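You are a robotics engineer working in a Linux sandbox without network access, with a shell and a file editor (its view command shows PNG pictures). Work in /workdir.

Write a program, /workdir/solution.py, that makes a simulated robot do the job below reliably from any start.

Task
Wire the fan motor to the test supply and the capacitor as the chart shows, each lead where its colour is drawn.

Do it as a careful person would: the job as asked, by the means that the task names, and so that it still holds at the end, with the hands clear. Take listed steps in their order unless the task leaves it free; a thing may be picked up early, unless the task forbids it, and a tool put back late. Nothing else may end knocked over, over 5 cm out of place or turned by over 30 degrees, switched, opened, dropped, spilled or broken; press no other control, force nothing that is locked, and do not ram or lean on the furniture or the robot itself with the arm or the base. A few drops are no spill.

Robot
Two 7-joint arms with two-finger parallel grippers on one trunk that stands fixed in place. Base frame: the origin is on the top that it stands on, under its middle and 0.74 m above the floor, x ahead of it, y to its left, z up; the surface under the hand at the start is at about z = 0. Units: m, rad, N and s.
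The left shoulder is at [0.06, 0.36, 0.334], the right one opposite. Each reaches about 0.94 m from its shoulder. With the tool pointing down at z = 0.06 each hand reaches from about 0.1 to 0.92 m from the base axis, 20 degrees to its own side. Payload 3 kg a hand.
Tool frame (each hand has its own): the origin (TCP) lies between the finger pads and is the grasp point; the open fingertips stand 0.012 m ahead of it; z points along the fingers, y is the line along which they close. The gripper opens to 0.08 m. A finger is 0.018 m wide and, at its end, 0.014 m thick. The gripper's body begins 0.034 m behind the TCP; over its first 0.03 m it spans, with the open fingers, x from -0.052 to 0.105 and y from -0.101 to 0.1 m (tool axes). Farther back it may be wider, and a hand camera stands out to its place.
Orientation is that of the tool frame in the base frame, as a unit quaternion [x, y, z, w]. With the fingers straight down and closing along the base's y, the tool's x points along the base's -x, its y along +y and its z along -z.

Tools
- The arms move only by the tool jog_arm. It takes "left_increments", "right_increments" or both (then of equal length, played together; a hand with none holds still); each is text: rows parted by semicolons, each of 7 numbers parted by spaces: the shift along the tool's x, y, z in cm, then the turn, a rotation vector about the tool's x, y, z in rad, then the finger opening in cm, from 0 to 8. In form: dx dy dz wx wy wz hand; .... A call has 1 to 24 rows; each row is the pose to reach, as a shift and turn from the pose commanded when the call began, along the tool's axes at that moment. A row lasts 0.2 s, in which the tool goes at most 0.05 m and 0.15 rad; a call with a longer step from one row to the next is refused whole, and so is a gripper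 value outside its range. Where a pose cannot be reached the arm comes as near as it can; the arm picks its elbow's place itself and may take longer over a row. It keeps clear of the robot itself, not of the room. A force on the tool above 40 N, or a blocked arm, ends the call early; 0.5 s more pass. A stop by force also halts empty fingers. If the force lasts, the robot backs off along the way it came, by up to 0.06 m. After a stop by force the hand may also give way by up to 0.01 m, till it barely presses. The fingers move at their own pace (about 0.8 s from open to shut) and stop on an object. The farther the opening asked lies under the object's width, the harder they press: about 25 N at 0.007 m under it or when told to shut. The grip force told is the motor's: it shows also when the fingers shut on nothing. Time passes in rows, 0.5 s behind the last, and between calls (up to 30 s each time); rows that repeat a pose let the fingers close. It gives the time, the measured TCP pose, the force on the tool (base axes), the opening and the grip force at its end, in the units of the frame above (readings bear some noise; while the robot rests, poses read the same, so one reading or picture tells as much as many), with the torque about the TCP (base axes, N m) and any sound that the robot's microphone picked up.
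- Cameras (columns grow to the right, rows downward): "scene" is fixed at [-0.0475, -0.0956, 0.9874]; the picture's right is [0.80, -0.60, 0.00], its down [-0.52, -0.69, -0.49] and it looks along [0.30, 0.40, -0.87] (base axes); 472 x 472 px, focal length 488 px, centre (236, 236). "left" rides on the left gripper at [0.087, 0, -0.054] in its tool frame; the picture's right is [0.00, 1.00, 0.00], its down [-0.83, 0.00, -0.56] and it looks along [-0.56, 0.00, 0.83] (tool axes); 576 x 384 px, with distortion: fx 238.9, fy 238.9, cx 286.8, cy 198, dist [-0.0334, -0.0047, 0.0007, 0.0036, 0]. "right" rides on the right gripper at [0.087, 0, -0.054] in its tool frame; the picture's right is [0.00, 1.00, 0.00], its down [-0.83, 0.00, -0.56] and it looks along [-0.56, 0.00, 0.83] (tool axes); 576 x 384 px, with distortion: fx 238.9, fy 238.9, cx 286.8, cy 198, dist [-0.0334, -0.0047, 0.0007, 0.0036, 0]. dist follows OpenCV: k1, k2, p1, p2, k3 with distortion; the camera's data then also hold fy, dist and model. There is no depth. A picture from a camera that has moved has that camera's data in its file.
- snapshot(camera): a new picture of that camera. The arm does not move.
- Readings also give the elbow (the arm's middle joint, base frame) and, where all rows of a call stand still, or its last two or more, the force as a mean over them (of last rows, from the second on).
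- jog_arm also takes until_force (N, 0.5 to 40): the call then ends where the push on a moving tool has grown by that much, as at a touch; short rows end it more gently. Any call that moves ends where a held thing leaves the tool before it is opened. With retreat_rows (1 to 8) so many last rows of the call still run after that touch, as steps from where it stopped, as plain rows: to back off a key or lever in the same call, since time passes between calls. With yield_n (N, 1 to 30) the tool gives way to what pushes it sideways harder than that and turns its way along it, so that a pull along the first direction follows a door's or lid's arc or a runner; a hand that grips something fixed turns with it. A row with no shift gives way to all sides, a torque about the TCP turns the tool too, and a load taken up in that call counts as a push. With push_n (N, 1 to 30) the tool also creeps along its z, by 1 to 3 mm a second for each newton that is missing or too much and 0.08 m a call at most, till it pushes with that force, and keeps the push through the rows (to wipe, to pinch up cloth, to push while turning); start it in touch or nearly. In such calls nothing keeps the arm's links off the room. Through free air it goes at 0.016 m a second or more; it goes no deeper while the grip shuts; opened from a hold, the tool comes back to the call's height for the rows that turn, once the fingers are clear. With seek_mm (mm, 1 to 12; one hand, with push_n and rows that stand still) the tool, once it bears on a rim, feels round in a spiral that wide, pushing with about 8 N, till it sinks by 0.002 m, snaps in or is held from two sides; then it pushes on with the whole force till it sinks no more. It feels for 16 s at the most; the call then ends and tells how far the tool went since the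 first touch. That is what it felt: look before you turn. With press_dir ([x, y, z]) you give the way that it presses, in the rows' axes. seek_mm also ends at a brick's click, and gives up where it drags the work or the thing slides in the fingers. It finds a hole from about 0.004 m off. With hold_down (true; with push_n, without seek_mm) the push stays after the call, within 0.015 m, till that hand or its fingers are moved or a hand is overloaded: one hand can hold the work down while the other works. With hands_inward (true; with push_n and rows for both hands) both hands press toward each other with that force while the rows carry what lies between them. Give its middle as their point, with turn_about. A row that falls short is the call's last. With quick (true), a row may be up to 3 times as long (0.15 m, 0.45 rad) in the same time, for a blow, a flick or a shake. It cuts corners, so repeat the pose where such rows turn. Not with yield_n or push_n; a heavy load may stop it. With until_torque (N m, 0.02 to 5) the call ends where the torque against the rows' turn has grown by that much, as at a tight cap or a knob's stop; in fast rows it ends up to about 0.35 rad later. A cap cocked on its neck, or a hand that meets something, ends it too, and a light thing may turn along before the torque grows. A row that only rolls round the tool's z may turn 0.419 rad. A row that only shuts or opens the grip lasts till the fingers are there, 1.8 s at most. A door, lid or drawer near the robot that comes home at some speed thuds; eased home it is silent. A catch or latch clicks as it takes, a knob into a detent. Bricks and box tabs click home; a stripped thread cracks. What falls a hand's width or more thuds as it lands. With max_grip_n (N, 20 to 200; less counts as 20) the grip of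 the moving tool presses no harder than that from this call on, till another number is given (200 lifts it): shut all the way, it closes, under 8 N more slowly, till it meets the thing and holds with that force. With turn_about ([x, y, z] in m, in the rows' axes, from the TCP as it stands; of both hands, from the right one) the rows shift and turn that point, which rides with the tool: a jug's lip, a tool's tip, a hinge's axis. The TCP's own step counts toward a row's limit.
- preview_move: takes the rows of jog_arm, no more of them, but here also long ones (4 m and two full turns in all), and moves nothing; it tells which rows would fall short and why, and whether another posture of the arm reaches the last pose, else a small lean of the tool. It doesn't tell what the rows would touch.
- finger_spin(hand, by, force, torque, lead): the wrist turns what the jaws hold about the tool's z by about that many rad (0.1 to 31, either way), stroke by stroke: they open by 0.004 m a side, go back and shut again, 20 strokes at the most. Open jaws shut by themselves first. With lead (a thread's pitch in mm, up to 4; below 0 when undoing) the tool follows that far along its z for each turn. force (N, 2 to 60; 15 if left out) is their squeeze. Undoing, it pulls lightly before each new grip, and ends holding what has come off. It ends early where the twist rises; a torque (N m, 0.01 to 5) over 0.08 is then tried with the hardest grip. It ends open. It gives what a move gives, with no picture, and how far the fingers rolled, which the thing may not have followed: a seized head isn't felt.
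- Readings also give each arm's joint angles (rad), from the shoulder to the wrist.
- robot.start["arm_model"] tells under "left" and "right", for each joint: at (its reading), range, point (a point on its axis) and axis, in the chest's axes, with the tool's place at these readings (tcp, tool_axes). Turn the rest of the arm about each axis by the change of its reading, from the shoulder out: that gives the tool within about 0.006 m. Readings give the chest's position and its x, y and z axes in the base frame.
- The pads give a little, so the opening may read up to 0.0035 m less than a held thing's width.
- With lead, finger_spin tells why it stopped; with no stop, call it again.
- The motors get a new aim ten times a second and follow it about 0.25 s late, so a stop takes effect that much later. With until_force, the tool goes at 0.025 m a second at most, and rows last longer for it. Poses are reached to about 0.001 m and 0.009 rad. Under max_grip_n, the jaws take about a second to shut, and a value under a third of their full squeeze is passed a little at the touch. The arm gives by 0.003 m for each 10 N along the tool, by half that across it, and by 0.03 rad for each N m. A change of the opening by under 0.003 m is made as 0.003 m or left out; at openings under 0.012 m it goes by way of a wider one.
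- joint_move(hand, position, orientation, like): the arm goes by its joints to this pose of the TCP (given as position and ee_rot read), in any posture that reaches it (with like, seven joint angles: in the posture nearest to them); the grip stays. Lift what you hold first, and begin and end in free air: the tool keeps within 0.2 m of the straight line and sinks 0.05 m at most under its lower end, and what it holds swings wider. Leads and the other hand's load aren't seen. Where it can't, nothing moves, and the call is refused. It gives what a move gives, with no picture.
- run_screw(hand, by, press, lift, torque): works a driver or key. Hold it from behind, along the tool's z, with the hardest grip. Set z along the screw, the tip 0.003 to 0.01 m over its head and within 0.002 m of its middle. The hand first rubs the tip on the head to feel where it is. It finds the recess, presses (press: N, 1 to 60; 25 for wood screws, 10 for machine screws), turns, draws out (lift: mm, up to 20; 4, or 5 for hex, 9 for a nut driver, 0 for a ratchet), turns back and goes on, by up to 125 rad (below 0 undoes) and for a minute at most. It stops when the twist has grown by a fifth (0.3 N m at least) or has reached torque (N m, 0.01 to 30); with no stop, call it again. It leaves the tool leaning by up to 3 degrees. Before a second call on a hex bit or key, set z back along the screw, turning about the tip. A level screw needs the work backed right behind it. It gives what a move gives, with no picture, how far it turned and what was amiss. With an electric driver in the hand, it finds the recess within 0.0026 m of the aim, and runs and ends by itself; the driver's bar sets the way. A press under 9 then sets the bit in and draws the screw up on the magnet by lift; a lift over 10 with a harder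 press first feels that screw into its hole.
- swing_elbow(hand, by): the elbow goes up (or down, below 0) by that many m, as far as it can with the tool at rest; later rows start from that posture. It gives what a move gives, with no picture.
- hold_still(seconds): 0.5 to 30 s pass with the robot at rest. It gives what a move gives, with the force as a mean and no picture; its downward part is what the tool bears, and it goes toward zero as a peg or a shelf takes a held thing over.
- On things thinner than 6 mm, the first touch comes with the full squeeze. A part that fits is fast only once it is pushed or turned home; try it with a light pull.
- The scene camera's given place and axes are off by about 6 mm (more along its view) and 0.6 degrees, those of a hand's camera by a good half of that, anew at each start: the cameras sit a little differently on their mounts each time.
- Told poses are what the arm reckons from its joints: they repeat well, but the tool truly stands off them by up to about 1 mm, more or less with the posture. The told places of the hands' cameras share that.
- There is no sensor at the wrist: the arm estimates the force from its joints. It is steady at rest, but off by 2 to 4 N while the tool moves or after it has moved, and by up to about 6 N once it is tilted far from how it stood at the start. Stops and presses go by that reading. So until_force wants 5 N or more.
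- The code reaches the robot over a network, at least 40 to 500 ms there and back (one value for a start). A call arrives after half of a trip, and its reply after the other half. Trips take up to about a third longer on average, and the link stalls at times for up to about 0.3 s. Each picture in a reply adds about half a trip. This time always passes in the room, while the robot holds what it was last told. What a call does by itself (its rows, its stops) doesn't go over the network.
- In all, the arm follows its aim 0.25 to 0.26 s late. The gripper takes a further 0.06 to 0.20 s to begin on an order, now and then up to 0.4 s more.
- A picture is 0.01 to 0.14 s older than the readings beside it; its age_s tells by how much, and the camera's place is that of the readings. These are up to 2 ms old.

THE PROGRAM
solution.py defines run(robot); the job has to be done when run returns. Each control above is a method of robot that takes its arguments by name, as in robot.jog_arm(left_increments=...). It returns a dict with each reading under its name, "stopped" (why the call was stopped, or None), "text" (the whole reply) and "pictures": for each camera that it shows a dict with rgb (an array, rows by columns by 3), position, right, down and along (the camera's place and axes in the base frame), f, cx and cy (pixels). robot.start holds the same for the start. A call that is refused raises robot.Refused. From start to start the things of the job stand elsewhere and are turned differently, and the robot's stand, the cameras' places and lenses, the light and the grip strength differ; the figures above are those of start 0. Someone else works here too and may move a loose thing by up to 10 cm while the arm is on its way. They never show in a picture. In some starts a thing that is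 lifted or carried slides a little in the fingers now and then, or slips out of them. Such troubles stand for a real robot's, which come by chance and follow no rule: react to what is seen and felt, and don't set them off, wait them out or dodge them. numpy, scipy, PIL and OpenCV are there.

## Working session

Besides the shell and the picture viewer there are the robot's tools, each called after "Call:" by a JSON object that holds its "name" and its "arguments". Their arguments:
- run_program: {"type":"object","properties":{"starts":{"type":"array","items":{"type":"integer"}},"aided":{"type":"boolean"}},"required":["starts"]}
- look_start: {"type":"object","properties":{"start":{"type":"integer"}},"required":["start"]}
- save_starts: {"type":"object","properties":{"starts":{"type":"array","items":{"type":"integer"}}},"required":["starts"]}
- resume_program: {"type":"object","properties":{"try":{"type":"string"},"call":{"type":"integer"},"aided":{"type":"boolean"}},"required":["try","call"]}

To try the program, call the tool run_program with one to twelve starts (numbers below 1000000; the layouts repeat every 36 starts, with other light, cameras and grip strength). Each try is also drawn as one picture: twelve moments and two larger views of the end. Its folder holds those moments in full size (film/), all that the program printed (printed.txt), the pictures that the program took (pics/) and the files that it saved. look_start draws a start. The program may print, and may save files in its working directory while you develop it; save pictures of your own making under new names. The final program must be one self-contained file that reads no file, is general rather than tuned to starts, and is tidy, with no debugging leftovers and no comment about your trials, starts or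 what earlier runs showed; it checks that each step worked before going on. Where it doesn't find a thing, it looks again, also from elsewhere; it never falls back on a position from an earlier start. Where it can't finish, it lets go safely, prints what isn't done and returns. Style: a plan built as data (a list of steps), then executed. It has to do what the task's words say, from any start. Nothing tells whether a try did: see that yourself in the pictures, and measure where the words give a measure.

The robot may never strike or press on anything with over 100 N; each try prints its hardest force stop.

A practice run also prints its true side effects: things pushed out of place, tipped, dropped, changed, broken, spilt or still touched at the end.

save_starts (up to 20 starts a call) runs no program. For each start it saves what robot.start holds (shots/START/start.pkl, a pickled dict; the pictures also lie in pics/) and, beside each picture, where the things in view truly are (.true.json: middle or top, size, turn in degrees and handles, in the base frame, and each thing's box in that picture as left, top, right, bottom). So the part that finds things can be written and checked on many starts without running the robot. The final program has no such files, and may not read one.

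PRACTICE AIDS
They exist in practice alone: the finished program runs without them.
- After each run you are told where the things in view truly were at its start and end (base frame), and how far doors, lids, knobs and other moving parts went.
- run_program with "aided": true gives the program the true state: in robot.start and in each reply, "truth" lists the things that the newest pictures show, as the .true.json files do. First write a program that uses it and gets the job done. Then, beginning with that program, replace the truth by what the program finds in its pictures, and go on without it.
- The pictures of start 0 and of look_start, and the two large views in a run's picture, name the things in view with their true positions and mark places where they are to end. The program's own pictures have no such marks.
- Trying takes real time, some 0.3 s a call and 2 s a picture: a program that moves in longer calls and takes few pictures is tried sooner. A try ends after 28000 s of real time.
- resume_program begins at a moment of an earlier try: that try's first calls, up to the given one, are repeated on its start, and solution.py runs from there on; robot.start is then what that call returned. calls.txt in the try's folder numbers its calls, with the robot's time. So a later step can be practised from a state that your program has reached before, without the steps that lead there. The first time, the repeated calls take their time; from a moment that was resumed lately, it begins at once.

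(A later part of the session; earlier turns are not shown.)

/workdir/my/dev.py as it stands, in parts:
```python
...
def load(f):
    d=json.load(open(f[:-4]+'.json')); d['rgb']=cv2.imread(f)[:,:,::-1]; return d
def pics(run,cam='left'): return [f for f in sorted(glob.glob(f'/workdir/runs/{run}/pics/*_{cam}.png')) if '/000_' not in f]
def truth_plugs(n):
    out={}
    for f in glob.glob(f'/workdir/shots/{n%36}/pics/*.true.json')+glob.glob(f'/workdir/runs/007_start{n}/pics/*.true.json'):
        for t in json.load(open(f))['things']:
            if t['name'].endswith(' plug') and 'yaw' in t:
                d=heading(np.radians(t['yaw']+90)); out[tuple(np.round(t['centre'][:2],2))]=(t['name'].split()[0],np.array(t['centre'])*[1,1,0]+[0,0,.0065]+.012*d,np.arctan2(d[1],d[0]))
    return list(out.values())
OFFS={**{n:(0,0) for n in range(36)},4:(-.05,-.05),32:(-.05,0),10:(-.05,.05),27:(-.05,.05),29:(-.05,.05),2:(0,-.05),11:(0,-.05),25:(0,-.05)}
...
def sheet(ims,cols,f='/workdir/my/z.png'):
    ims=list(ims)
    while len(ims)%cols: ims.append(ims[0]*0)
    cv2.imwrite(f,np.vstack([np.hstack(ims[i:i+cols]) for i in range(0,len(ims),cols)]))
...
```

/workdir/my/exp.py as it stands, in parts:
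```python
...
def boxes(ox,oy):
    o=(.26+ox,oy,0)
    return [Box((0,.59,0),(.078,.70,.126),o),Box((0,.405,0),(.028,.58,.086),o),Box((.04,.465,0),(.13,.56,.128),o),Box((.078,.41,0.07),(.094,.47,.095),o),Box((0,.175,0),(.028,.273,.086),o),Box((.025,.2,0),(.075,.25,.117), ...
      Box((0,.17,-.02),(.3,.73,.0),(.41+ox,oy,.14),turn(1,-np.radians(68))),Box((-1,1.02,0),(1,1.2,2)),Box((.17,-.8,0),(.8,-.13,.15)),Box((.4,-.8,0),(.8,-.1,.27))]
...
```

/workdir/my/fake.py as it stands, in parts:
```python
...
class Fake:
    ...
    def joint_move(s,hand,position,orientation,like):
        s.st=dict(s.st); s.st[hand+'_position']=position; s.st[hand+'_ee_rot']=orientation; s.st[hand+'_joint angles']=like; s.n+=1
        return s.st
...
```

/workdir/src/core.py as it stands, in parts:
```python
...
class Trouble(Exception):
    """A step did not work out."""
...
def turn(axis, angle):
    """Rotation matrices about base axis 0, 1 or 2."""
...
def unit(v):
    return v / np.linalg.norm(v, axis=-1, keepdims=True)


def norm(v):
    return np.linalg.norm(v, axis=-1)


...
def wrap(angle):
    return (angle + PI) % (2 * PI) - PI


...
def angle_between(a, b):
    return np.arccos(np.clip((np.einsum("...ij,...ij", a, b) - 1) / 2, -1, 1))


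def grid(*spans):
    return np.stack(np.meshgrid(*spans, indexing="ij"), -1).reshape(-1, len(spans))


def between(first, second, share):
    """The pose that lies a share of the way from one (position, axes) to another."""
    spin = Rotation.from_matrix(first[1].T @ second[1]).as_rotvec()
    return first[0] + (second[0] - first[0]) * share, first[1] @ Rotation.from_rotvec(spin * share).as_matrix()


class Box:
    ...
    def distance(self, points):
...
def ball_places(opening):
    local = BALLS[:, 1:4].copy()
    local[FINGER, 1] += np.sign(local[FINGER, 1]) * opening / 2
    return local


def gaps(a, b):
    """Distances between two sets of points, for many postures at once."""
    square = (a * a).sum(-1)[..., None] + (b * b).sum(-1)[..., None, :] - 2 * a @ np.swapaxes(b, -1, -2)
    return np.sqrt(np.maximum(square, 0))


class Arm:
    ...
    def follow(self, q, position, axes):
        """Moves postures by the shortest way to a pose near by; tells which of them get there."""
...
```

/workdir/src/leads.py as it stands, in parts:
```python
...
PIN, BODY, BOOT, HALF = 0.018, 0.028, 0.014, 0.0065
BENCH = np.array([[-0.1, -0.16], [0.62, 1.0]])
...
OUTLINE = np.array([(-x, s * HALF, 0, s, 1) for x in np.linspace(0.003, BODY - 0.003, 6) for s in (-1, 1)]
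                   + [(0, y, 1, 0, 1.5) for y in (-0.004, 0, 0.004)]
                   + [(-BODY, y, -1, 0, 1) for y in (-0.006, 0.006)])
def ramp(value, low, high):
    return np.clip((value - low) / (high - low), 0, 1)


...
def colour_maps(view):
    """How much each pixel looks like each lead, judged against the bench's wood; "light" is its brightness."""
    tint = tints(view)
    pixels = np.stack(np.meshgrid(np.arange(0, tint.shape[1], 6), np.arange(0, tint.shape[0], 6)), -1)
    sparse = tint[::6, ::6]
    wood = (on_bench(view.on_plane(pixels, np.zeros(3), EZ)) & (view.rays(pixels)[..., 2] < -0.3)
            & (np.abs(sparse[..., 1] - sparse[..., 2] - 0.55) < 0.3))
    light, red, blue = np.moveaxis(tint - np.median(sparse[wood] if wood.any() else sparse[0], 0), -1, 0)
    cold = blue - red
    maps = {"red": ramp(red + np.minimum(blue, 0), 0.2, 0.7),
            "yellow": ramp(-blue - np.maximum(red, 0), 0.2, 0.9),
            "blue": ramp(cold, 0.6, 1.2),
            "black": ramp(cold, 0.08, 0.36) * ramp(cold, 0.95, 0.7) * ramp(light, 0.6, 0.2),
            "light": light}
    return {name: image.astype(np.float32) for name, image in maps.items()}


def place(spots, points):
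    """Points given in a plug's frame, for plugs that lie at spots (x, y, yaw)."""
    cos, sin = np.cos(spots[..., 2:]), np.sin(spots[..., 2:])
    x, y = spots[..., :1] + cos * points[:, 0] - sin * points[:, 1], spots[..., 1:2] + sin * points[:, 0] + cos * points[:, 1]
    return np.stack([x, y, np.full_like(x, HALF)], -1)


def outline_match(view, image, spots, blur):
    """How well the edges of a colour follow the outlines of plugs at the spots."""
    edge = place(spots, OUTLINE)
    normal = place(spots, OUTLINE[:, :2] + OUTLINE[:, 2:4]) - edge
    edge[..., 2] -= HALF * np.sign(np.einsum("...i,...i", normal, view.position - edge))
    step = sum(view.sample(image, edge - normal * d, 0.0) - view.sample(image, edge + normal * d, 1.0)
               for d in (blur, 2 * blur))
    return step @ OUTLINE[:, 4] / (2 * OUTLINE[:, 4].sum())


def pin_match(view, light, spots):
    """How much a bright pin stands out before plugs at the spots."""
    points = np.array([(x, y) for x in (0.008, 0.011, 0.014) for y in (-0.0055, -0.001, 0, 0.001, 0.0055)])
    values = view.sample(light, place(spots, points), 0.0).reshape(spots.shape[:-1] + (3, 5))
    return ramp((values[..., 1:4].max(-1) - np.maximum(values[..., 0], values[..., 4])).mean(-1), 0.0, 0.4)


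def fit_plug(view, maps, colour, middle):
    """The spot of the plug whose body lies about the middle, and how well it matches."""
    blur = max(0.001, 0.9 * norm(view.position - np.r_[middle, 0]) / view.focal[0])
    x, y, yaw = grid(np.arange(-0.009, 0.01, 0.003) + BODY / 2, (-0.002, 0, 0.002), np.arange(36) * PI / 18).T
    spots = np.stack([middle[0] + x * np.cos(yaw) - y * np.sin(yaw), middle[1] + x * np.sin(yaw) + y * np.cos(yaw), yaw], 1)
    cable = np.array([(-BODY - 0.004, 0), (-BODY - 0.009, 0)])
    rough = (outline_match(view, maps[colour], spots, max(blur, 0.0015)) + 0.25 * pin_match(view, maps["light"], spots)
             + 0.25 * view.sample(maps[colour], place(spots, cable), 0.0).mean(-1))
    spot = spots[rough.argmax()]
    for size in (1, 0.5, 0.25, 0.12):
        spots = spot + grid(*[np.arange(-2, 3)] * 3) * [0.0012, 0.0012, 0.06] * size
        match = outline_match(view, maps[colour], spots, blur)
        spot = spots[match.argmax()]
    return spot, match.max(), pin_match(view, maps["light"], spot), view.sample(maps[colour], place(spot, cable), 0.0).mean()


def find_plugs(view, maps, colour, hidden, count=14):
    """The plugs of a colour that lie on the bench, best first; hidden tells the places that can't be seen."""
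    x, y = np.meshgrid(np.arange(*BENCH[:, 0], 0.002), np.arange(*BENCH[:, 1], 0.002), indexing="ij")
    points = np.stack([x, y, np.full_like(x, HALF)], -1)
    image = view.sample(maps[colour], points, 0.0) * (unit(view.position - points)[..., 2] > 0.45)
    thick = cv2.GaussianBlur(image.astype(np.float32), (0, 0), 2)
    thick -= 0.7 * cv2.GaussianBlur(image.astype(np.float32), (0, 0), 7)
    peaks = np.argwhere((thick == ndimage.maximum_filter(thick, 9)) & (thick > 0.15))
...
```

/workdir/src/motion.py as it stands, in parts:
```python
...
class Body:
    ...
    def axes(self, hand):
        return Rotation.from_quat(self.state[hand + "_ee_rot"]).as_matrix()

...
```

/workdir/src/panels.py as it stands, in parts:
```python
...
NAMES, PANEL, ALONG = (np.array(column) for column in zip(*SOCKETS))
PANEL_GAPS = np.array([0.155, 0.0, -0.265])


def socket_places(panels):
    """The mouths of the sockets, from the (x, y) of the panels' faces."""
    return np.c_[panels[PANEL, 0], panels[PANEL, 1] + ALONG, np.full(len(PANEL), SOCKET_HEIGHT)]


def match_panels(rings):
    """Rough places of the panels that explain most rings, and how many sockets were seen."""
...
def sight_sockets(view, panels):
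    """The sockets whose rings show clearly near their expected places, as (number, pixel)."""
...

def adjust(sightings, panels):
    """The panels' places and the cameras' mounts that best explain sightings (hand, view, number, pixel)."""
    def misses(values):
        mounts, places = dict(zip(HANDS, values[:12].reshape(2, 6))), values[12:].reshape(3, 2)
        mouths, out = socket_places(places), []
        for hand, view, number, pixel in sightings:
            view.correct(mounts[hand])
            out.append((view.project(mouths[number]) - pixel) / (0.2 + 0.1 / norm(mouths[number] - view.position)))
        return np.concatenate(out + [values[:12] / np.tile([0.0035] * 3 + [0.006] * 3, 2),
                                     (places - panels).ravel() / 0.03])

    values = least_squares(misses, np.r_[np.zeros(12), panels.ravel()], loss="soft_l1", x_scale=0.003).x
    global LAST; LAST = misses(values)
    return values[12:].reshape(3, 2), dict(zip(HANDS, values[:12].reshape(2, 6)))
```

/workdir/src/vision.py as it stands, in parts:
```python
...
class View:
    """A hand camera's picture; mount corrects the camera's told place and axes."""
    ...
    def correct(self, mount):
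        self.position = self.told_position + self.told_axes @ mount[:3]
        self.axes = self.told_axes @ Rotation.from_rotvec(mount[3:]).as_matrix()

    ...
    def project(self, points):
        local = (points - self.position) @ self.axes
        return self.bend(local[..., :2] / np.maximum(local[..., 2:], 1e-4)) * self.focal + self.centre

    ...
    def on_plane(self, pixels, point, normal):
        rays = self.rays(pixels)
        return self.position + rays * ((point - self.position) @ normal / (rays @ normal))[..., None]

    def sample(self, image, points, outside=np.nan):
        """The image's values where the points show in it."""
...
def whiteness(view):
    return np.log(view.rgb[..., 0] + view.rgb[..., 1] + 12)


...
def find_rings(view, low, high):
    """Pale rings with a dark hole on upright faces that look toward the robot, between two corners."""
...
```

View /workdir/my/z.png

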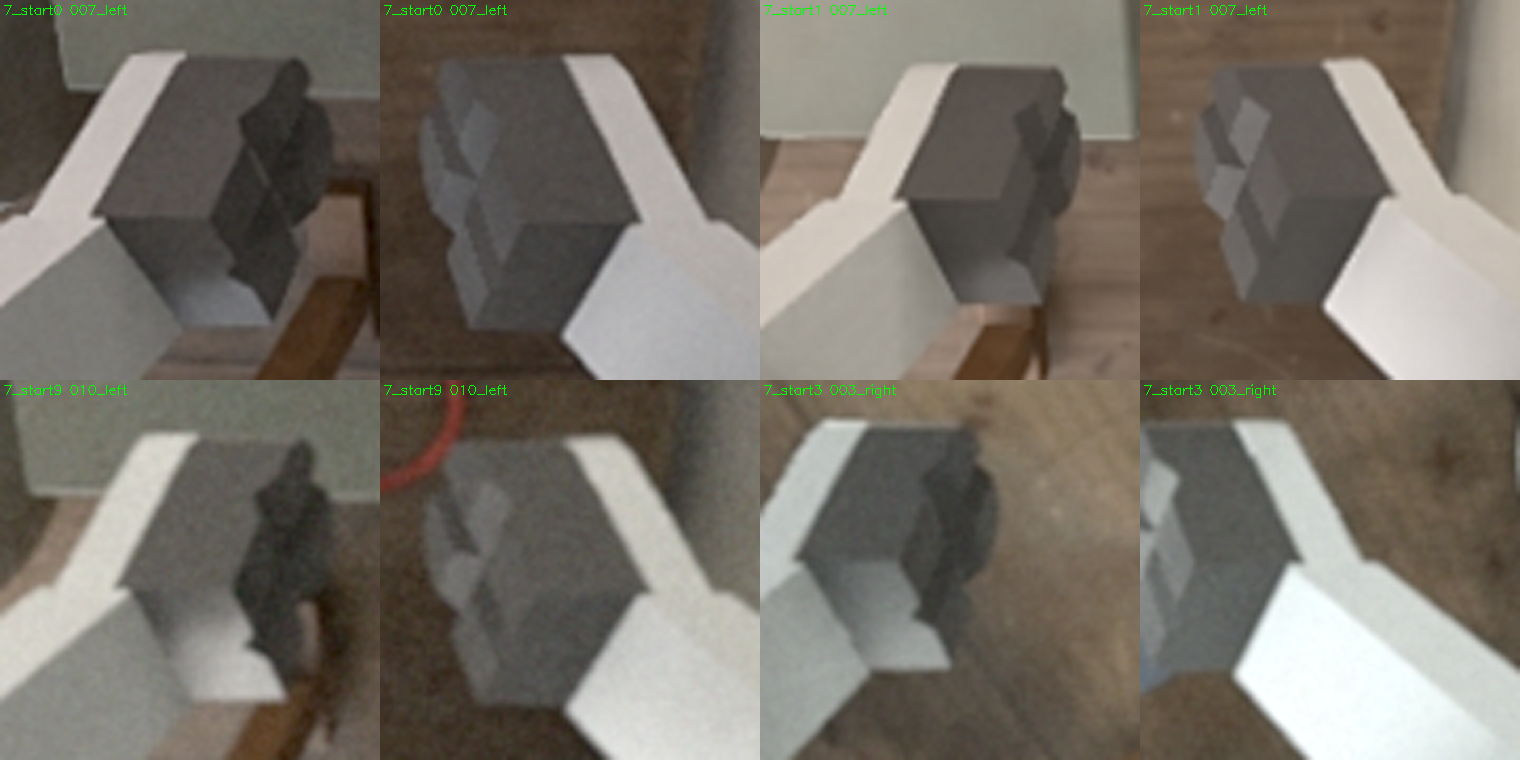

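```bash
cd /workdir; python - <<'EOF'
s=open('/workdir/src/panels.py').read()
a=s.index('def adjust(')
s=s[:a]+'''def sight_pads(view, position, axes, opening):
    """The corners where the dark pads meet the white fingers, as (point, pixel)."""
    image, sightings = whiteness(view), []
    for side in (-1, 1):
        corner = (PAD_CORNER + EY * opening / 2) * [1, side, 1]
        edges = np.r_[np.linspace(0.002, 0.015, 8)[:, None] * EZ, np.linspace(0.002, 0.012, 8)[:, None] * -EX]
        spot, across = corner, EY * side * 0.0007
        for step in (0.0005, 0.0001):
            spots = spot + grid(np.arange(-26, 27), np.arange(-26, 27), [0]) * step
            points = spots[:, None] + edges
            rise = (view.sample(image, position + (points + across) @ axes.T, 0.0)
                    - view.sample(image, position + (points - across) @ axes.T, 9.0))
            score = np.sqrt(np.maximum(rise, 0)).reshape(-1, 2, 8).mean(2).prod(1)
            spot = spots[score.argmax()]
        if score.max() > 0.3:
            sightings.append((position + axes @ corner, view.project(position + axes @ spot)))
    return sightings


def adjust(sightings, panels):
    """The panels' places and the cameras' mounts that best explain sightings (hand, view, socket or point, pixel)."""
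    def misses(values):
        mounts, places = dict(zip(HANDS, values[:12].reshape(2, 6))), values[12:].reshape(3, 2)
        mouths, out = socket_places(places), []
        for hand, view, seen, pixel in sightings:
            view.correct(mounts[hand])
            point = seen if np.ndim(seen) else mouths[seen]
            out.append((view.project(point) - pixel) / (0.1 + 0.06 / norm(point - view.position)))
        return np.concatenate(out + [values[:12] / np.tile([0.0035] * 3 + [0.006] * 3, 2),
                                     (places - panels).ravel() / 0.03])

    values = least_squares(misses, np.r_[np.zeros(12), panels.ravel()], loss="soft_l1", x_scale=0.003).x
    global LAST; LAST = misses(values)
    return values[12:].reshape(3, 2), dict(zip(HANDS, values[:12].reshape(2, 6)))
'''
s=s.replace("PANEL_GAPS = np.array([0.155, 0.0, -0.265])\n","PANEL_GAPS = np.array([0.155, 0.0, -0.265])\nPAD_CORNER = np.array([0.009, 0.0085, -0.007])\n")
open('/workdir/src/panels.py','w').write(s)
EOF
cat > my/t.py <<'EOF'
exec(open('/workdir/my/dev.py').read())
o=[]
for n in range(36):
    s=pickle.load(open(f'/workdir/shots/{n}/start.pkl','rb'))
    for h in HANDS:
        v=View(s['pictures'][h]); R=Rotation.from_quat(s[h+'_ee_rot']).as_matrix(); p=np.array(s[h+'_position'])
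        S=sight_pads(v,p,R,s[h+'_gripper_width'])
        if len(S)<2: print(n,h,len(S)); continue
        P=[(v.on_plane(px,p+R[:,0]*.009,R[:,0])-p)@R for _,px in S]; o.append(np.r_[P[0][1:],P[1][1:]]*1000)
o=np.array(o); print(np.median(o,0),o.mean(0),o.std(0)); d=o[:,1]-o[:,3]; print(np.sort(d).round(1))
EOF
OMP_NUM_THREADS=1 python my/t.py
```

```text
[-48.3901  -5.6041  48.1045  -5.2822] [-47.6591  -5.6109  48.028   -5.3741] [4.2862 3.073  2.8291 2.8076]
[-4.9 -4.2 -4.1 -3.8 -1.1 -0.8 -0.7 -0.6 -0.6 -0.6 -0.5 -0.5 -0.5 -0.4 -0.4 -0.4 -0.4 -0.4 -0.3 -0.3 -0.3 -0.3 -0.3 -0.3 -0.3 -0.3 -0.3 -0.2 -0.2 -0.2 -0.2 -0.2 -0.1
 -0.1 -0.1 -0.1 -0.1  0.   0.   0.   0.1  0.1  0.1  0.1  0.1  0.1  0.1  0.2  0.2  0.2  0.2  0.2  0.2  0.3  0.3  0.3  0.3  0.4  0.4  0.4  0.4  0.5  0.5  0.5  0.5  0.5
  0.5  0.5  0.7  0.8  0.9  1.4]
```

```bash
cd /workdir; sed -i 's/PAD_CORNER = np.array(\[0.009, 0.0085, -0.007\])/PAD_CORNER = np.array([0.009, 0.0082, -0.0055])/' src/panels.py; cat > my/t.py <<'EOF'
exec(open('/workdir/my/dev.py').read()); exec(open('/workdir/my/exp.py').read())
D=[]
for n in range(12):
    s=pickle.load(open(f'/workdir/shots/{n}/start.pkl','rb')); h='left'
    v0=View(s['pictures'][h]); R0=Rotation.from_quat(s[h+'_ee_rot']).as_matrix(); p0=np.array(s[h+'_position'])
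    V=[View(load(f)) for f in pics(f'007_start{n}')]; U=V[1:6]
    tools=[(v.position+v.axes@v0.axes.T@(p0-v0.position),v.axes@v0.axes.T@R0) for v in V]
    F=[(v,t,*x) for v,t in zip(V,tools) for x in sight_pads(v,*t,.08)]
    px=np.array([f[3] for f in F]); print(n,len(F),'pad px spread',[np.round(np.ptp(px[(px[:,0]<290)==k],axis=0),1) for k in (True,False)])
    R=[(v,r) for v in U for r in find_rings(v,(.15,.1),(.36,.8))]
    panels,cnt=match_panels(np.array([r[0] for v,r in R])); M=socket_places(panels)
    S=[('left',v,norm(M-r[0]).argmin(),v.project(r[0])) for v,r in R if norm(M-r[0]).min()<.015]
    panels,mounts=adjust(S,panels)
    for v in V: v.correct(mounts['left'])
    S=[('left',v,*s) for v in U for s in sight_sockets(v,panels)]
    D.append((n,V,S,F,panels))
pickle.dump(D,open('/tmp/D.pkl','wb'))
EOF
OMP_NUM_THREADS=1 python my/t.py
```

```text
0 14 pad px spread [array([0. , 0.3]), array([0.5, 0.4])]
1 14 pad px spread [array([0.2, 0.7]), array([0.4, 0.4])]
2 14 pad px spread [array([0.5, 0.5]), array([0.4, 0.6])]
3 14 pad px spread [array([0.3, 0.2]), array([0.3, 0.6])]
4 14 pad px spread [array([0.7, 1. ]), array([0.4, 0.5])]
5 14 pad px spread [array([0.3, 1.1]), array([0.5, 0.3])]
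6 14 pad px spread [array([0.5, 0.6]), array([0.5, 0.8])]
7 14 pad px spread [array([0.4, 0.5]), array([0.5, 0.6])]
8 14 pad px spread [array([29.7, 12.4]), array([0.6, 0. ])]
9 14 pad px spread [array([26.,  2.]), array([0.6, 0.2])]
10 14 pad px spread [array([0.2, 0.7]), array([0.7, 0.7])]
11 14 pad px spread [array([0.5, 0.6]), array([0.6, 0.9])]
```

```bash
cd /workdir; cat > my/t2.py <<'EOF'
exec(open('/workdir/my/dev.py').read()); exec(open('/workdir/my/exp.py').read())
D=pickle.load(open('/tmp/D.pkl','rb'))
def run(dc,verbose):
  errs=[]
  for n,V,S,F,panels in D:
    T=truth_plugs(n); S2=list(S)
    for k in (True,False):
        G=[f for f in F if (f[3][0]<290)==k]; v,t,pt,_=G[0]; sgn=np.sign((pt-t[0])@t[1][:,1])
        S2.append(('left',v,pt+t[1]@(dc*[1,sgn,1]),np.median([f[3] for f in G],0)))
    p,mounts=adjust(S2,panels)
    true=np.c_[np.full(3,.26),PANEL_GAPS+.49]+OFFS[n]; E=[]; errs.append(((p-true)*1000).ravel())
    if verbose:
      for v in V: v.correct(mounts['left'])
      for v,cols in [(V[0],('red','black')),(V[-1],('yellow','blue'))]:
        Mp=colour_maps(v)
        for c in cols:
            for spot,m,pin,cab in find_plugs(v,Mp,c,lambda P:np.zeros(len(P),bool))[:2]:
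                E+=[q[:2]-spot[:2] for cc,q,y in T if cc==c and norm(q[:2]-spot[:2])<.01]
      print(n,errs[-1].round(1),'rms %.2f'%LAST[:-18].std(),(mounts['left']*1000).round(1),'plug',(np.mean(E,0)*1000).round(1),(np.std(E,0)*1000).round(1))
  print(dc*1000,np.mean(errs,0).round(2),np.std(errs,0).round(2))
run(np.zeros(3),True)
for dc in ((0,0,.001),(0,.0005,0),(.001,0,0)): run(np.array(dc),False)
EOF
OMP_NUM_THREADS=1 python my/t2.py
```

```text
0 [ 0.8 -0.4  0.6 -0.4 -0.1  0.1] rms 0.44 [ 4.4 -1.2  6.6  3.7  4.8 -2. ] plug [0.4 1.1] [1.1 1. ]
1 [ 1.1  0.1  1.2 -0.  -0.9  1.1] rms 0.43 [-2.5  1.  -4.9  4.   2.   5.1] plug [-1.8  0.9] [1.3 1.6]
2 [ 1.9 -0.6  1.7 -0.9  1.5  0.2] rms 0.74 [-1.9 -0.5 -1.6 10.1 -2.7 -2.4] plug [-0.  -0.4] [1.4 2.1]
3 [ 1.9 -0.1  1.6 -0.3  0.2 -1.2] rms 0.67 [ 3.8 -3.3  0.3  1.9  6.3  3.4] plug [-2.  -1.1] [0.5 1.7]
4 [ 0.9 -0.1  1.2 -0.2  0.7  0.9] rms 0.27 [-1.9 -0.2 -3.9 -1.   2.4  1.8] plug [ 0.5 -1.6] [1.4 1.5]
5 [ 1.2 -0.3  0.8 -0.3  0.4  0.5] rms 0.49 [-2.2  0.8  0.5  2.6 -2.5  0.8] plug [ 0.  -0.6] [1.3 0.9]
6 [ 0.7 -1.2  0.5 -1.2  0.4  0.1] rms 0.56 [-0.5 -0.2  0.2  3.2  0.2  5.9] plug [-0.  -0.2] [1.9 0.2]
7 [ 1.  -1.5  0.3 -1.2 -0.6  0.1] rms 0.71 [ 1.  -0.2  3.5  6.  -5.5  5.2] plug [2.5 0.3] [1.2 0.5]
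8 [ 0.9 -1.1  0.6 -0.9 -0.7  0.4] rms 0.49 [-0.5  3.   1.2  0.9  3.   6.3] plug [1.1 1. ] [1.2 1.2]
9 [ 0.9 -0.5  0.5 -0.6  0.4 -0.3] rms 0.40 [-1.1  1.1  4.2 -1.6  3.6 -4.6] plug [ 0.6 -0.4] [0. 0.]
10 [ 1.6 -0.2  1.5 -0.4 -0.1  0.1] rms 0.37 [-3.2  1.1 -1.1  2.4  2.1 -0.4] plug [ 0.8 -1.1] [0.6 1.2]
11 [ 0.6 -1.1  0.4 -0.8 -0.3  1.6] rms 0.41 [ 2.   0.4  3.9  1.5 -1.4 -4.1] plug [ 1.5 -0.7] [1.5 1.1]
[0. 0. 0.] [ 1.12 -0.59  0.91 -0.6   0.08  0.31] [0.41 0.49 0.47 0.37 0.64 0.69]
[0. 0. 1.] [ 1.65 -1.05  1.5  -0.92  0.16  0.39] [0.44 0.46 0.48 0.39 0.62 0.77]
[0.  0.5 0. ] [ 0.37 -0.28  0.15 -0.28 -0.24 -0.11] [0.42 0.49 0.46 0.38 0.61 0.66]
[1. 0. 0.] [ 0.48 -0.5   0.3  -0.4  -0.27 -0.18] [0.44 0.47 0.43 0.39 0.59 0.68]
```

```bash
cd /workdir; sed -i 's/PAD_CORNER = np.array(\[0.009, 0.0082, -0.0055\])/PAD_CORNER = np.array([0.009, 0.0087, -0.0058])/' src/panels.py
cat > src/motion.py <<'EOF'


# ---------------------------------------------------------------- moving

POLE = [Box((-0.03, -0.03, 0), (0.03, 0.03, 1.0)), Box((-0.1, -0.05, 0), (0.07, 0.05, 0.12))]
KEEP_OFF = 0.021  # the gap that the controller keeps between parts of the robot
PARKED = {"left": np.array([-0.8, -0.45, 0, 1.9, 0, 1.5, 0]), "right": np.array([0.0, -0.45, 0, 1.9, 0, 1.5, 0])}
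BARRED = 100.0


def other(hand):
    return HANDS[hand == "left"]


class Body:
    """The robot: its readings, its room to move, and its motions. One arm works while the other is parked."""

    def __init__(self, robot):
        self.robot = robot
        self.state = robot.start
        self.arms = {hand: Arm(hand, robot.start) for hand in HANDS}
        self.opening = {hand: self.width(hand) for hand in HANDS}
        self.resting = {hand: self.arms[hand].balls(self.joints(hand), 0.08)[0] for hand in HANDS}
        self.furniture, self.clutter = [], []
        self.random = np.random.default_rng(1)

    def joints(self, hand):
        return np.array(self.state[hand + "_joint angles"])

    def pose(self, hand):
        return np.array(self.state[hand + "_position"]), Rotation.from_quat(self.state[hand + "_ee_rot"]).as_matrix()

    def width(self, hand):
        return self.state[hand + "_gripper_width"]

    def room(self, points, radii):
        return (np.min([points[..., 2]] + [box.distance(points) for box in self.furniture + self.clutter], 0) - radii).min(-1)

    def tool_clearance(self, poses, opening):
        """For each pose of a hand: the gap to the robot's feet and pole beyond what must be kept, and to the room."""
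        points = np.array([position + ball_places(opening)[TOOL] @ axes.T for position, axes in poses])
        feet = np.vstack([balls[BALL_LINK == 0] for balls in self.resting.values()])
        own = np.min([(gaps(points, feet) - np.tile(RADII[BALL_LINK == 0], 2)).min(2)]
                     + [box.distance(points) for box in POLE], 0)
        return (own - RADII[TOOL]).min(1) - KEEP_OFF, self.room(points, RADII[TOOL])

    def clearance(self, hand, q, opening, part=BALL_LINK > 1):
        """The same for postures of an arm, or of a part of it."""
        balls = self.arms[hand].balls(q, opening)
        own = (gaps(balls[:, INNER], balls[:, OUTER]) - TOUCH)[:, BALL_LINK[INNER] > 0].min((1, 2))
        moving, radii = balls[:, part], RADII[part]
        still = np.vstack([self.resting[other(hand)][~TOOL | (RADII > 0.011)], balls[0, BALL_LINK == 0]])
        sizes = np.r_[RADII[~TOOL | (RADII > 0.011)], RADII[BALL_LINK == 0]]
        outer = BALL_LINK[part] > 3
        own = np.min([own, ((gaps(moving[:, outer], still) - sizes).min(2) - radii[outer]).min(1)]
                     + [(box.distance(moving) - radii).min(1) for box in POLE], 0)
        return own - KEEP_OFF, self.room(moving, radii)

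    def strain(self, hand, q):
        """A cost for how near the arm's links come to stops and obstacles."""
        own, room = self.clearance(hand, q, 0.02, (BALL_LINK > 1) & ~TOOL)
        slack = self.arms[hand].slack(q)
        cost = 2 * np.exp(-own.clip(0) / 0.012) + 2 * np.exp(-room.clip(0) / 0.015) + 3 * np.exp(-slack.clip(0) / 0.1)
        return cost + BARRED * ((own < 0) | (room < 0.005) | (slack < 0.04))

    def postures(self, hand, pose, count=14):
        """Some easy and unlike postures for a pose."""
        q = self.arms[hand].postures(*pose, 64)
        if not len(q):
            return q
        cost, chosen = self.strain(hand, q), []
        for i in np.argsort(cost):
            if cost[i] < BARRED and len(chosen) < count and all(norm(q[i] - q[j]) > 0.45 for j in chosen):
                chosen.append(i)
        return q[chosen]

    def track(self, hand, q, poses):
        """Where postures end up as the tool passes through the poses, and their worst strain on the way."""
        trail, lost = [q], np.zeros(len(q), bool)
        for pose in poses:
            q, there = self.arms[hand].follow(q, *pose)
            lost |= ~there | (np.abs(q - trail[-1]).max(1) > 0.5)
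            trail.append(q)
        return q, self.strain(hand, np.vstack(trail)).reshape(len(trail), -1).max(0) + BARRED * lost

    def find_path(self, hand, begin, goal, opening, allowed=None, tries=700):
        """Joint-space waypoints between two postures, or None; allowed judges the tool's poses on the way."""
        arm, ends = self.arms[hand], np.array([begin, goal])
        own, room = self.clearance(hand, ends, opening)

        def passable(a, b):
            q = np.linspace(a, b, int(np.abs(b - a).max() / 0.04) + 2)
            points, axes = arm.pose(q)
            line = np.linspace(points[0], points[-1], len(q))
            if norm(points - line).max() > 0.12 or points[:, 2].min() < line[:, 2].min() - 0.04:
                return False
            if allowed is not None and not allowed(points, axes).all():
                return False
            away = np.abs(q[:, None] - ends).max(2) * 0.06 - 0.003
            own_now, room_now = self.clearance(hand, q, opening)
            return ((own_now > np.minimum((own + away).min(1), 0.006))
                    & (room_now > np.minimum((room + away).min(1), 0.025))).all()

        if passable(begin, goal):
            return [goal]
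        trees = [([begin], [0]), ([goal], [0])]

        def grow(tree, target):
            nodes, parents = tree
            i = int(np.argmin(norm(np.array(nodes) - target)))
            new = nodes[i] + (target - nodes[i]) * min(1, 0.4 / (norm(target - nodes[i]) + 1e-9))
            if not passable(nodes[i], new):
                return None
            nodes.append(new)
            parents.append(i)
            return new

        def branch(nodes, parents):
            chain = [len(nodes) - 1]
            while chain[-1]:
                chain.append(parents[chain[-1]])
            return [nodes[i] for i in chain]

        for n in range(tries):
            target = begin + (goal - begin) * self.random.random() + self.random.normal(size=7) * (0.25 + n / tries)
            new = grow(trees[n % 2], np.clip(target, arm.range[:, 0] + 0.08, arm.range[:, 1] - 0.08))
            while new is not None:
                reached = grow(trees[1 - n % 2], new)
                if reached is None:
                    break
                if norm(reached - new) < 1e-6:
                    return self.shorten(branch(*trees[0])[::-1] + branch(*trees[1])[1:], passable)[1:]
        return None

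    def shorten(self, path, passable):
        for _ in range(100):
            if len(path) < 3:
                break
            i = self.random.integers(1, len(path) - 1)
            if passable(path[i - 1], path[i + 1]):
                del path[i]
                continue
            moved = path[i] + ((path[i - 1] + path[i + 1]) / 2 - path[i]) * self.random.random(7)
            if passable(path[i - 1], moved) and passable(moved, path[i + 1]):
                path[i] = moved
        return path

    def swing(self, hand, q):
        """Goes by the joints to a posture; tells whether the robot took the order."""
        position, axes = self.arms[hand].pose(q)
        try:
            self.state = self.robot.joint_move(hand=hand, position=position.tolist(), like=q.tolist(),
                                               orientation=Rotation.from_matrix(axes).as_quat().tolist())
        except self.robot.Refused as why:
            print("DBG refused", hand, q.round(2).tolist(), self.joints(hand).round(2).tolist(), np.round(self.clearance(hand, q, 0.013), 3).ravel().tolist(), why)
            return False
        if np.abs(self.joints(hand) - q).max() > 0.35: print("DBG swing off", hand, (self.joints(hand) - q).round(2))
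        if self.state["stopped"]:
            raise Trouble(f"the {hand} arm was stopped: {self.state['stopped']}")
        return True

    def travel(self, hand, goal, allowed=None):
        """Goes round the obstacles to a posture."""
        for attempt in range(4):
            begin = self.joints(hand)
            path = self.find_path(hand, begin, goal, self.width(hand), allowed)
            if path is None:
                break
            if attempt:
                path = [q for a, b in zip([begin] + path, path) for q in np.linspace(a, b, int(norm(b - a) / 0.5) + 2)[1:]]
            if all(self.swing(hand, q) for q in path):
                return
        raise Trouble(f"the {hand} arm found no way")

    def park(self, hand):
        if norm(self.pose(hand)[0] - self.arms[hand].pose(PARKED[hand])[0]) > 0.02:
            self.travel(hand, PARKED[hand])
        self.resting[hand] = self.arms[hand].balls(self.joints(hand), 0.08)[0]

    def go(self, hand, goal):
        """Takes an empty hand to a posture, with the other one out of the way."""
        self.park(other(hand))
        self.travel(hand, goal)

    def effort(self, hand, q):
        return norm((q - self.joints(hand)) * [1, 1, 1, 1, 0.7, 0.7, 0.5])

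    def rows(self, hand, poses):
        here, axes = self.pose(hand)
        rows = [np.r_[(p - here) @ axes * 100, Rotation.from_matrix(axes.T @ r).as_rotvec(), self.opening[hand] * 100]
                for p, r in poses]
        return {hand + "_increments": "; ".join(" ".join(f"{value:.4f}" for value in row) for row in rows)}

    def jog(self, hand, poses, **options):
        """Plays poses, given in the base frame, as the rows of one call."""
        self.state = self.robot.jog_arm(**self.rows(hand, poses), **options)
        return self.state

    def glide(self, hand, pose, step=0.015, **options):
        """Moves the tool along a straight line; tells whether it got there."""
        now = self.pose(hand)
        count = min(int(max(norm(pose[0] - now[0]), angle_between(pose[1], now[1]) / 5) / step) + 1, 24)
        self.jog(hand, [between(now, pose, (i + 1) / count) for i in range(count)], **options)
        return norm(self.pose(hand)[0] - pose[0]) < 0.0025 and angle_between(self.pose(hand)[1], pose[1]) < 0.04

    def grip(self, hand, opening):
        self.opening[hand] = opening
        self.jog(hand, [self.pose(hand)])
EOF
python - <<'EOF'
s=open('/workdir/src/leads.py').read()
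a=s.index('def outline_match')
s=s[:a]+'''def outline_match(view, image, spots, blur):
    """For plugs at the spots: how well a colour ends at each point of their outlines."""
    edge = place(spots, OUTLINE)
    normal = place(spots, OUTLINE[:, :2] + OUTLINE[:, 2:4]) - edge
    edge[..., 2] -= HALF * np.sign(np.einsum("...i,...i", normal, view.position - edge))
    return sum(view.sample(image, edge - normal * d, 0.0) - view.sample(image, edge + normal * d, 1.0)
               for d in (blur, 2 * blur)) / 2


def pin_match(view, light, spots):
    """How much a bright pin stands out before plugs at the spots."""
    points = grid((0.006, 0.009, 0.012, 0.015), (-0.0045, -0.0012, 0, 0.0012, 0.0045))
    values = view.sample(light, place(spots, points), 0.0).reshape(spots.shape[:-1] + (4, 5))
    return np.tanh(2 * (values[..., 1:4].mean(-1) - (values[..., 0] + values[..., 4]) / 2).clip(0)).mean(-1)


def fit_plug(view, maps, colour, middle):
    """The spot of the plug whose body lies about the middle, and how sure that is."""
    blur = max(0.001, 0.9 * norm(view.position - np.r_[middle, 0]) / view.focal[0])
    boot = np.array([(-BODY - 0.004, 0), (-BODY - 0.008, 0), (-BODY - 0.012, 0)])

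    def matches(spots, blur):
        return (outline_match(view, maps[colour], spots, blur), pin_match(view, maps["light"], spots),
                view.sample(maps[colour], place(spots, boot), 0.0).mean(-1))

    def best(spots, blur):
        outline, pin, tail = matches(spots, blur)
        return spots[(np.average(outline, 1, OUTLINE[:, 4]) + 0.3 * pin + 0.3 * tail).argmax()]

    x, y, yaw = grid(np.arange(-0.009, 0.01, 0.003) + BODY / 2, (-0.002, 0, 0.002), np.arange(48) * PI / 24).T
    spot = best(np.c_[middle + x[:, None] * np.c_[np.cos(yaw), np.sin(yaw)] + y[:, None] * np.c_[-np.sin(yaw), np.cos(yaw)], yaw],
                max(blur, 0.0015))
    for size in (1, 0.5, 0.5, 0.25, 0.12):
        spot = best(spot + grid(*[np.arange(-2, 3)] * 3) * [0.0012, 0.0012, 0.06] * size, blur)
    outline, pin, tail = matches(spot, blur)
    sides = min(outline[OUTLINE[:, 3] == side].mean() for side in (-1, 1))
    return spot, 0.6 * sides + 0.15 * outline[OUTLINE[:, 2] == 1].mean() + 0.25 * pin + 0.15 * tail


def find_plugs(view, maps, colour, hidden, least=0.5):
    """The spots (x, y, yaw) of the plugs of a colour that lie on the bench, surest first."""
    x, y = np.meshgrid(np.arange(*BENCH[:, 0], 0.002), np.arange(*BENCH[:, 1], 0.002), indexing="ij")
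    points = np.stack([x, y, np.full_like(x, HALF)], -1)
    image = (view.sample(maps[colour], points, 0.0) * (unit(view.position - points)[..., 2] > 0.4)).astype(np.float32)
    thick = cv2.GaussianBlur(image, (0, 0), 2) - 0.7 * cv2.GaussianBlur(image, (0, 0), 7)
    peaks = np.argwhere((thick == ndimage.maximum_filter(thick, 9)) & (thick > 0.15))
    peaks = sorted(peaks[~hidden(points[peaks[:, 0], peaks[:, 1]])], key=lambda peak: -thick[tuple(peak)])
    plugs = []
    for spot, sure in sorted((fit_plug(view, maps, colour, points[i, j, :2]) for i, j in peaks[:12]), key=lambda fit: -fit[1]):
        if sure > least and all(norm(middle_of(spot) - middle_of(known)) > 0.012 for known, _ in plugs):
            plugs.append((spot, sure))
    return plugs


def middle_of(spot):
    return place(spot, np.array([(-BODY / 2, 0)]))[0]
'''
s=s.replace('''"yellow": ramp(-blue - np.maximum(red, 0), 0.2, 0.9),''','''"yellow": ramp((-blue - np.maximum(red, 0)) + 0.8 * ramp(light, 0.3, 0.7) * ramp(-blue - red, -0.05, 0.15), 0.25, 0.9),''')
open('/workdir/src/leads.py','w').write(s)
EOF
cat > my/t.py <<'EOF'
exec(open('/workdir/my/dev.py').read()); exec(open('/workdir/my/exp.py').read())
D=pickle.load(open('/tmp/D.pkl','rb')); ims=[]
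for n,V,S,F,panels in D:
    T=truth_plugs(n); B=boxes(*OFFS[n])[:7]; s=''
    for v,cols in [(V[0],('red','black')),(V[-1],('yellow','blue'))]:
        M=colour_maps(v)
        def hidden(P):
            L=P[:,None]+(v.position-P)[:,None]*np.linspace(0,.9,40)[:,None]
            return np.min([b.distance(L).min(1) for b in B],0)<0
        for c in cols:
            R=find_plugs(v,M,c,hidden,0.); s+=' | '+c[:4]
            for spot,m in R[:3]:
                e=[(norm(p[:2]-spot[:2]),wrap(y-spot[2])) for cc,p,y in T if cc==c]; e=min(e) if e else (9,)
                s+=' %.2f'%m+('(%2.0f)'%np.degrees(e[1]) if e[0]<.02 else '    ')
    print(n,s)
EOF
OMP_NUM_THREADS=1 python my/t.py
```

```text
0  | red 1.04(-0) 1.02(-0) 0.29     | blac 0.90     0.86     0.45     | yell 0.96( 2) 0.83( 3) 0.37     | blue 1.07(-0) 1.06(-1) 0.31    
1  | red 1.02(-0) 0.95(-1) 0.31     | blac 0.96(-1) 0.78( 0) 0.51     | yell 0.90(-1) 0.82(-0) 0.36     | blue 0.94( 1) 0.94( 2) 0.30    
2  | red 1.00( 1) 0.98     0.30     | blac 0.77(-2) 0.73(-2) 0.44     | yell 0.93     0.69( 2) 0.38     | blue 1.04( 0) 1.03( 2) 0.29    
3  | red 1.00(-1) 0.98(-2) 0.38     | blac 0.85(-1) 0.84(-0) 0.44     | yell 0.95     0.90     0.36     | blue 0.95( 2) 0.93( 3) 0.30    
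4  | red 0.96( 1) 0.90(-1) 0.29     | blac 1.01     0.98     0.52     | yell 1.03     0.92(-0) 0.37     | blue 0.83( 1) 0.82( 2) 0.29    
5  | red 0.98( 1) 0.97(-0) 0.29     | blac 0.96(-0) 0.81(-1) 0.50     | yell 1.00     0.85     0.35     | blue 0.82( 1) 0.78( 1) 0.31    
6  | red 0.90(-2) 0.86(-0) 0.31     | blac 0.98( 0) 0.96( 1) 0.62     | yell 0.90(-0) 0.83(-1) 0.36     | blue 0.81( 2) 0.64( 2) 0.28    
7  | red 1.05     1.04     0.35     | blac 1.03     0.98     0.53     | yell 0.81( 2) 0.80( 4) 0.38     | blue 0.90( 1) 0.86( 1) 0.32    
8  | red 1.00(-0) 0.92( 1) 0.32     | blac 0.97( 1) 0.96( 2) 0.53     | yell 0.95( 2) 0.90( 2) 0.38     | blue 0.87( 2) 0.69( 3) 0.32    
9  | red 0.95( 1) 0.95( 2) 0.34     | blac 0.92     0.80     0.56     | yell 0.92     0.87     0.40     | blue 1.03     0.87     0.32    
10  | red 1.02( 1) 0.93     0.31     | blac 0.70     0.70     0.50     | yell 0.97( 0) 0.85( 1) 0.38     | blue 1.03( 0) 1.00( 2) 0.32    
11  | red 0.79(-2) 0.74(-1) 0.30     | blac 0.93     0.91     0.46     | yell 1.01(-2) 0.99(-0) 0.40     | blue 0.97( 2) 0.92( 2) 0.29    
```

```bash
cd /workdir; cat >> src/panels.py <<'EOF'


def easel_frame(panels):
    """The middle of the chart's lower edge, and its axes: x up the sheet, y to the left."""
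    return np.r_[panels[1] + [0.15, -0.04], 0.14], turn(1, -np.radians(68))


def furniture(panels):
    """The fixed things round the panels, as obstacles."""
    supply, motor, capacitor = np.c_[panels, np.zeros(3)]
    return [Box((0, -0.055, 0), (0.078, 0.055, 0.126), supply), Box((0, -0.055, 0), (0.14, 0.055, 0.004), supply),
            Box((0, -0.085, 0), (0.028, 0.085, 0.086), motor), Box((0, -0.085, 0), (0.14, 0.085, 0.004), motor),
            Box((0.04, -0.025, 0.04), (0.13, 0.07, 0.13), motor, round_about=1),
            Box((0.05, -0.025, 0), (0.12, 0.07, 0.06), motor), Box((0.08, -0.08, 0.08), (0.09, 0, 0.09), motor),
            Box((0, -0.049, 0), (0.028, 0.049, 0.086), capacitor), Box((0, -0.049, 0), (0.11, 0.049, 0.004), capacitor),
            Box((0.037, -0.018, 0), (0.073, 0.018, 0.117), capacitor, round_about=2),
            Box((0, -0.24, -0.02), (0.3, 0.24, 0), *easel_frame(panels)),
            Box((0.14, -0.225, 0), (0.33, -0.195, 0.15), motor), Box((0.14, 0.115, 0), (0.33, 0.145, 0.15), motor),
            Box((-2, 0.53, 0), (2, 1, 2), motor), Box((-0.09, -1.3, 0), (0.6, -0.62, 0.15), motor),
            Box((0.14, -1.3, 0), (0.6, -0.59, 0.27), motor)]
EOF
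cat >> my/dev.py <<'EOF'
def overlay(v,B,k=2,g=.7):
    im=cv2.resize((255*(v.rgb/255)**g).astype(np.uint8)[:,:,::-1],None,fx=k,fy=k,interpolation=cv2.INTER_CUBIC)
    def line(P):
        if (((P-v.position)@v.axes[:,2])<.03).any(): return
        cv2.polylines(im,[np.round(((v.project(P)+.5)*k-.5)*8).astype(np.int32)],False,(0,255,0),1,cv2.LINE_AA,3)
    for b in B:
        if b.round_about is not None:
            a=np.linspace(0,2*PI,30); j=b.round_about
            for s in (-1,1):
                L=np.zeros((30,3)); L[:,j]=s*b.half[j]; L[:,j-1]=np.cos(a)*b.half[j-1]; L[:,j-2]=np.sin(a)*b.half[j-1]; line(b.middle+L@b.axes.T)
            continue
        for j in range(3):
            for s in ((1,1),(1,-1),(-1,1),(-1,-1)):
                L=np.zeros((8,3)); L[:,j]=np.linspace(-1,1,8); L[:,j-1],L[:,j-2]=s; line(b.middle+(L*b.half)@b.axes.T)
    return im
EOF
cat > my/t.py <<'EOF'
exec(open('/workdir/my/dev.py').read())
D=pickle.load(open('/tmp/D.pkl','rb')); n,V,S,F,panels=D[5]
S2=list(S)+[('left',f[0],f[2],f[3]) for f in F[:2]]; p,m=adjust(S2,panels); print(p)
V.append(View(load('/workdir/runs/007_start5/pics/000_left.png')))
for v in V: v.correct(m['left'])
B=furniture(p)[:13]
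sheet([overlay(V[1],B,3)[0:600,200:1400][:,:800],overlay(V[1],B,3)[0:600,700:1500],overlay(V[-1],B,3)[100:700,150:950],overlay(V[-1],B,3)[100:700,700:1500],overlay(V[4],B,3)[200:800,300:1100],overlay(V[3],B,3)[350:950,450:1250]],2)
EOF
OMP_NUM_THREADS=1 python my/t.py
```

```text
[[0.2613 0.6447]
 [0.2608 0.4897]
 [0.2605 0.2255]]
```

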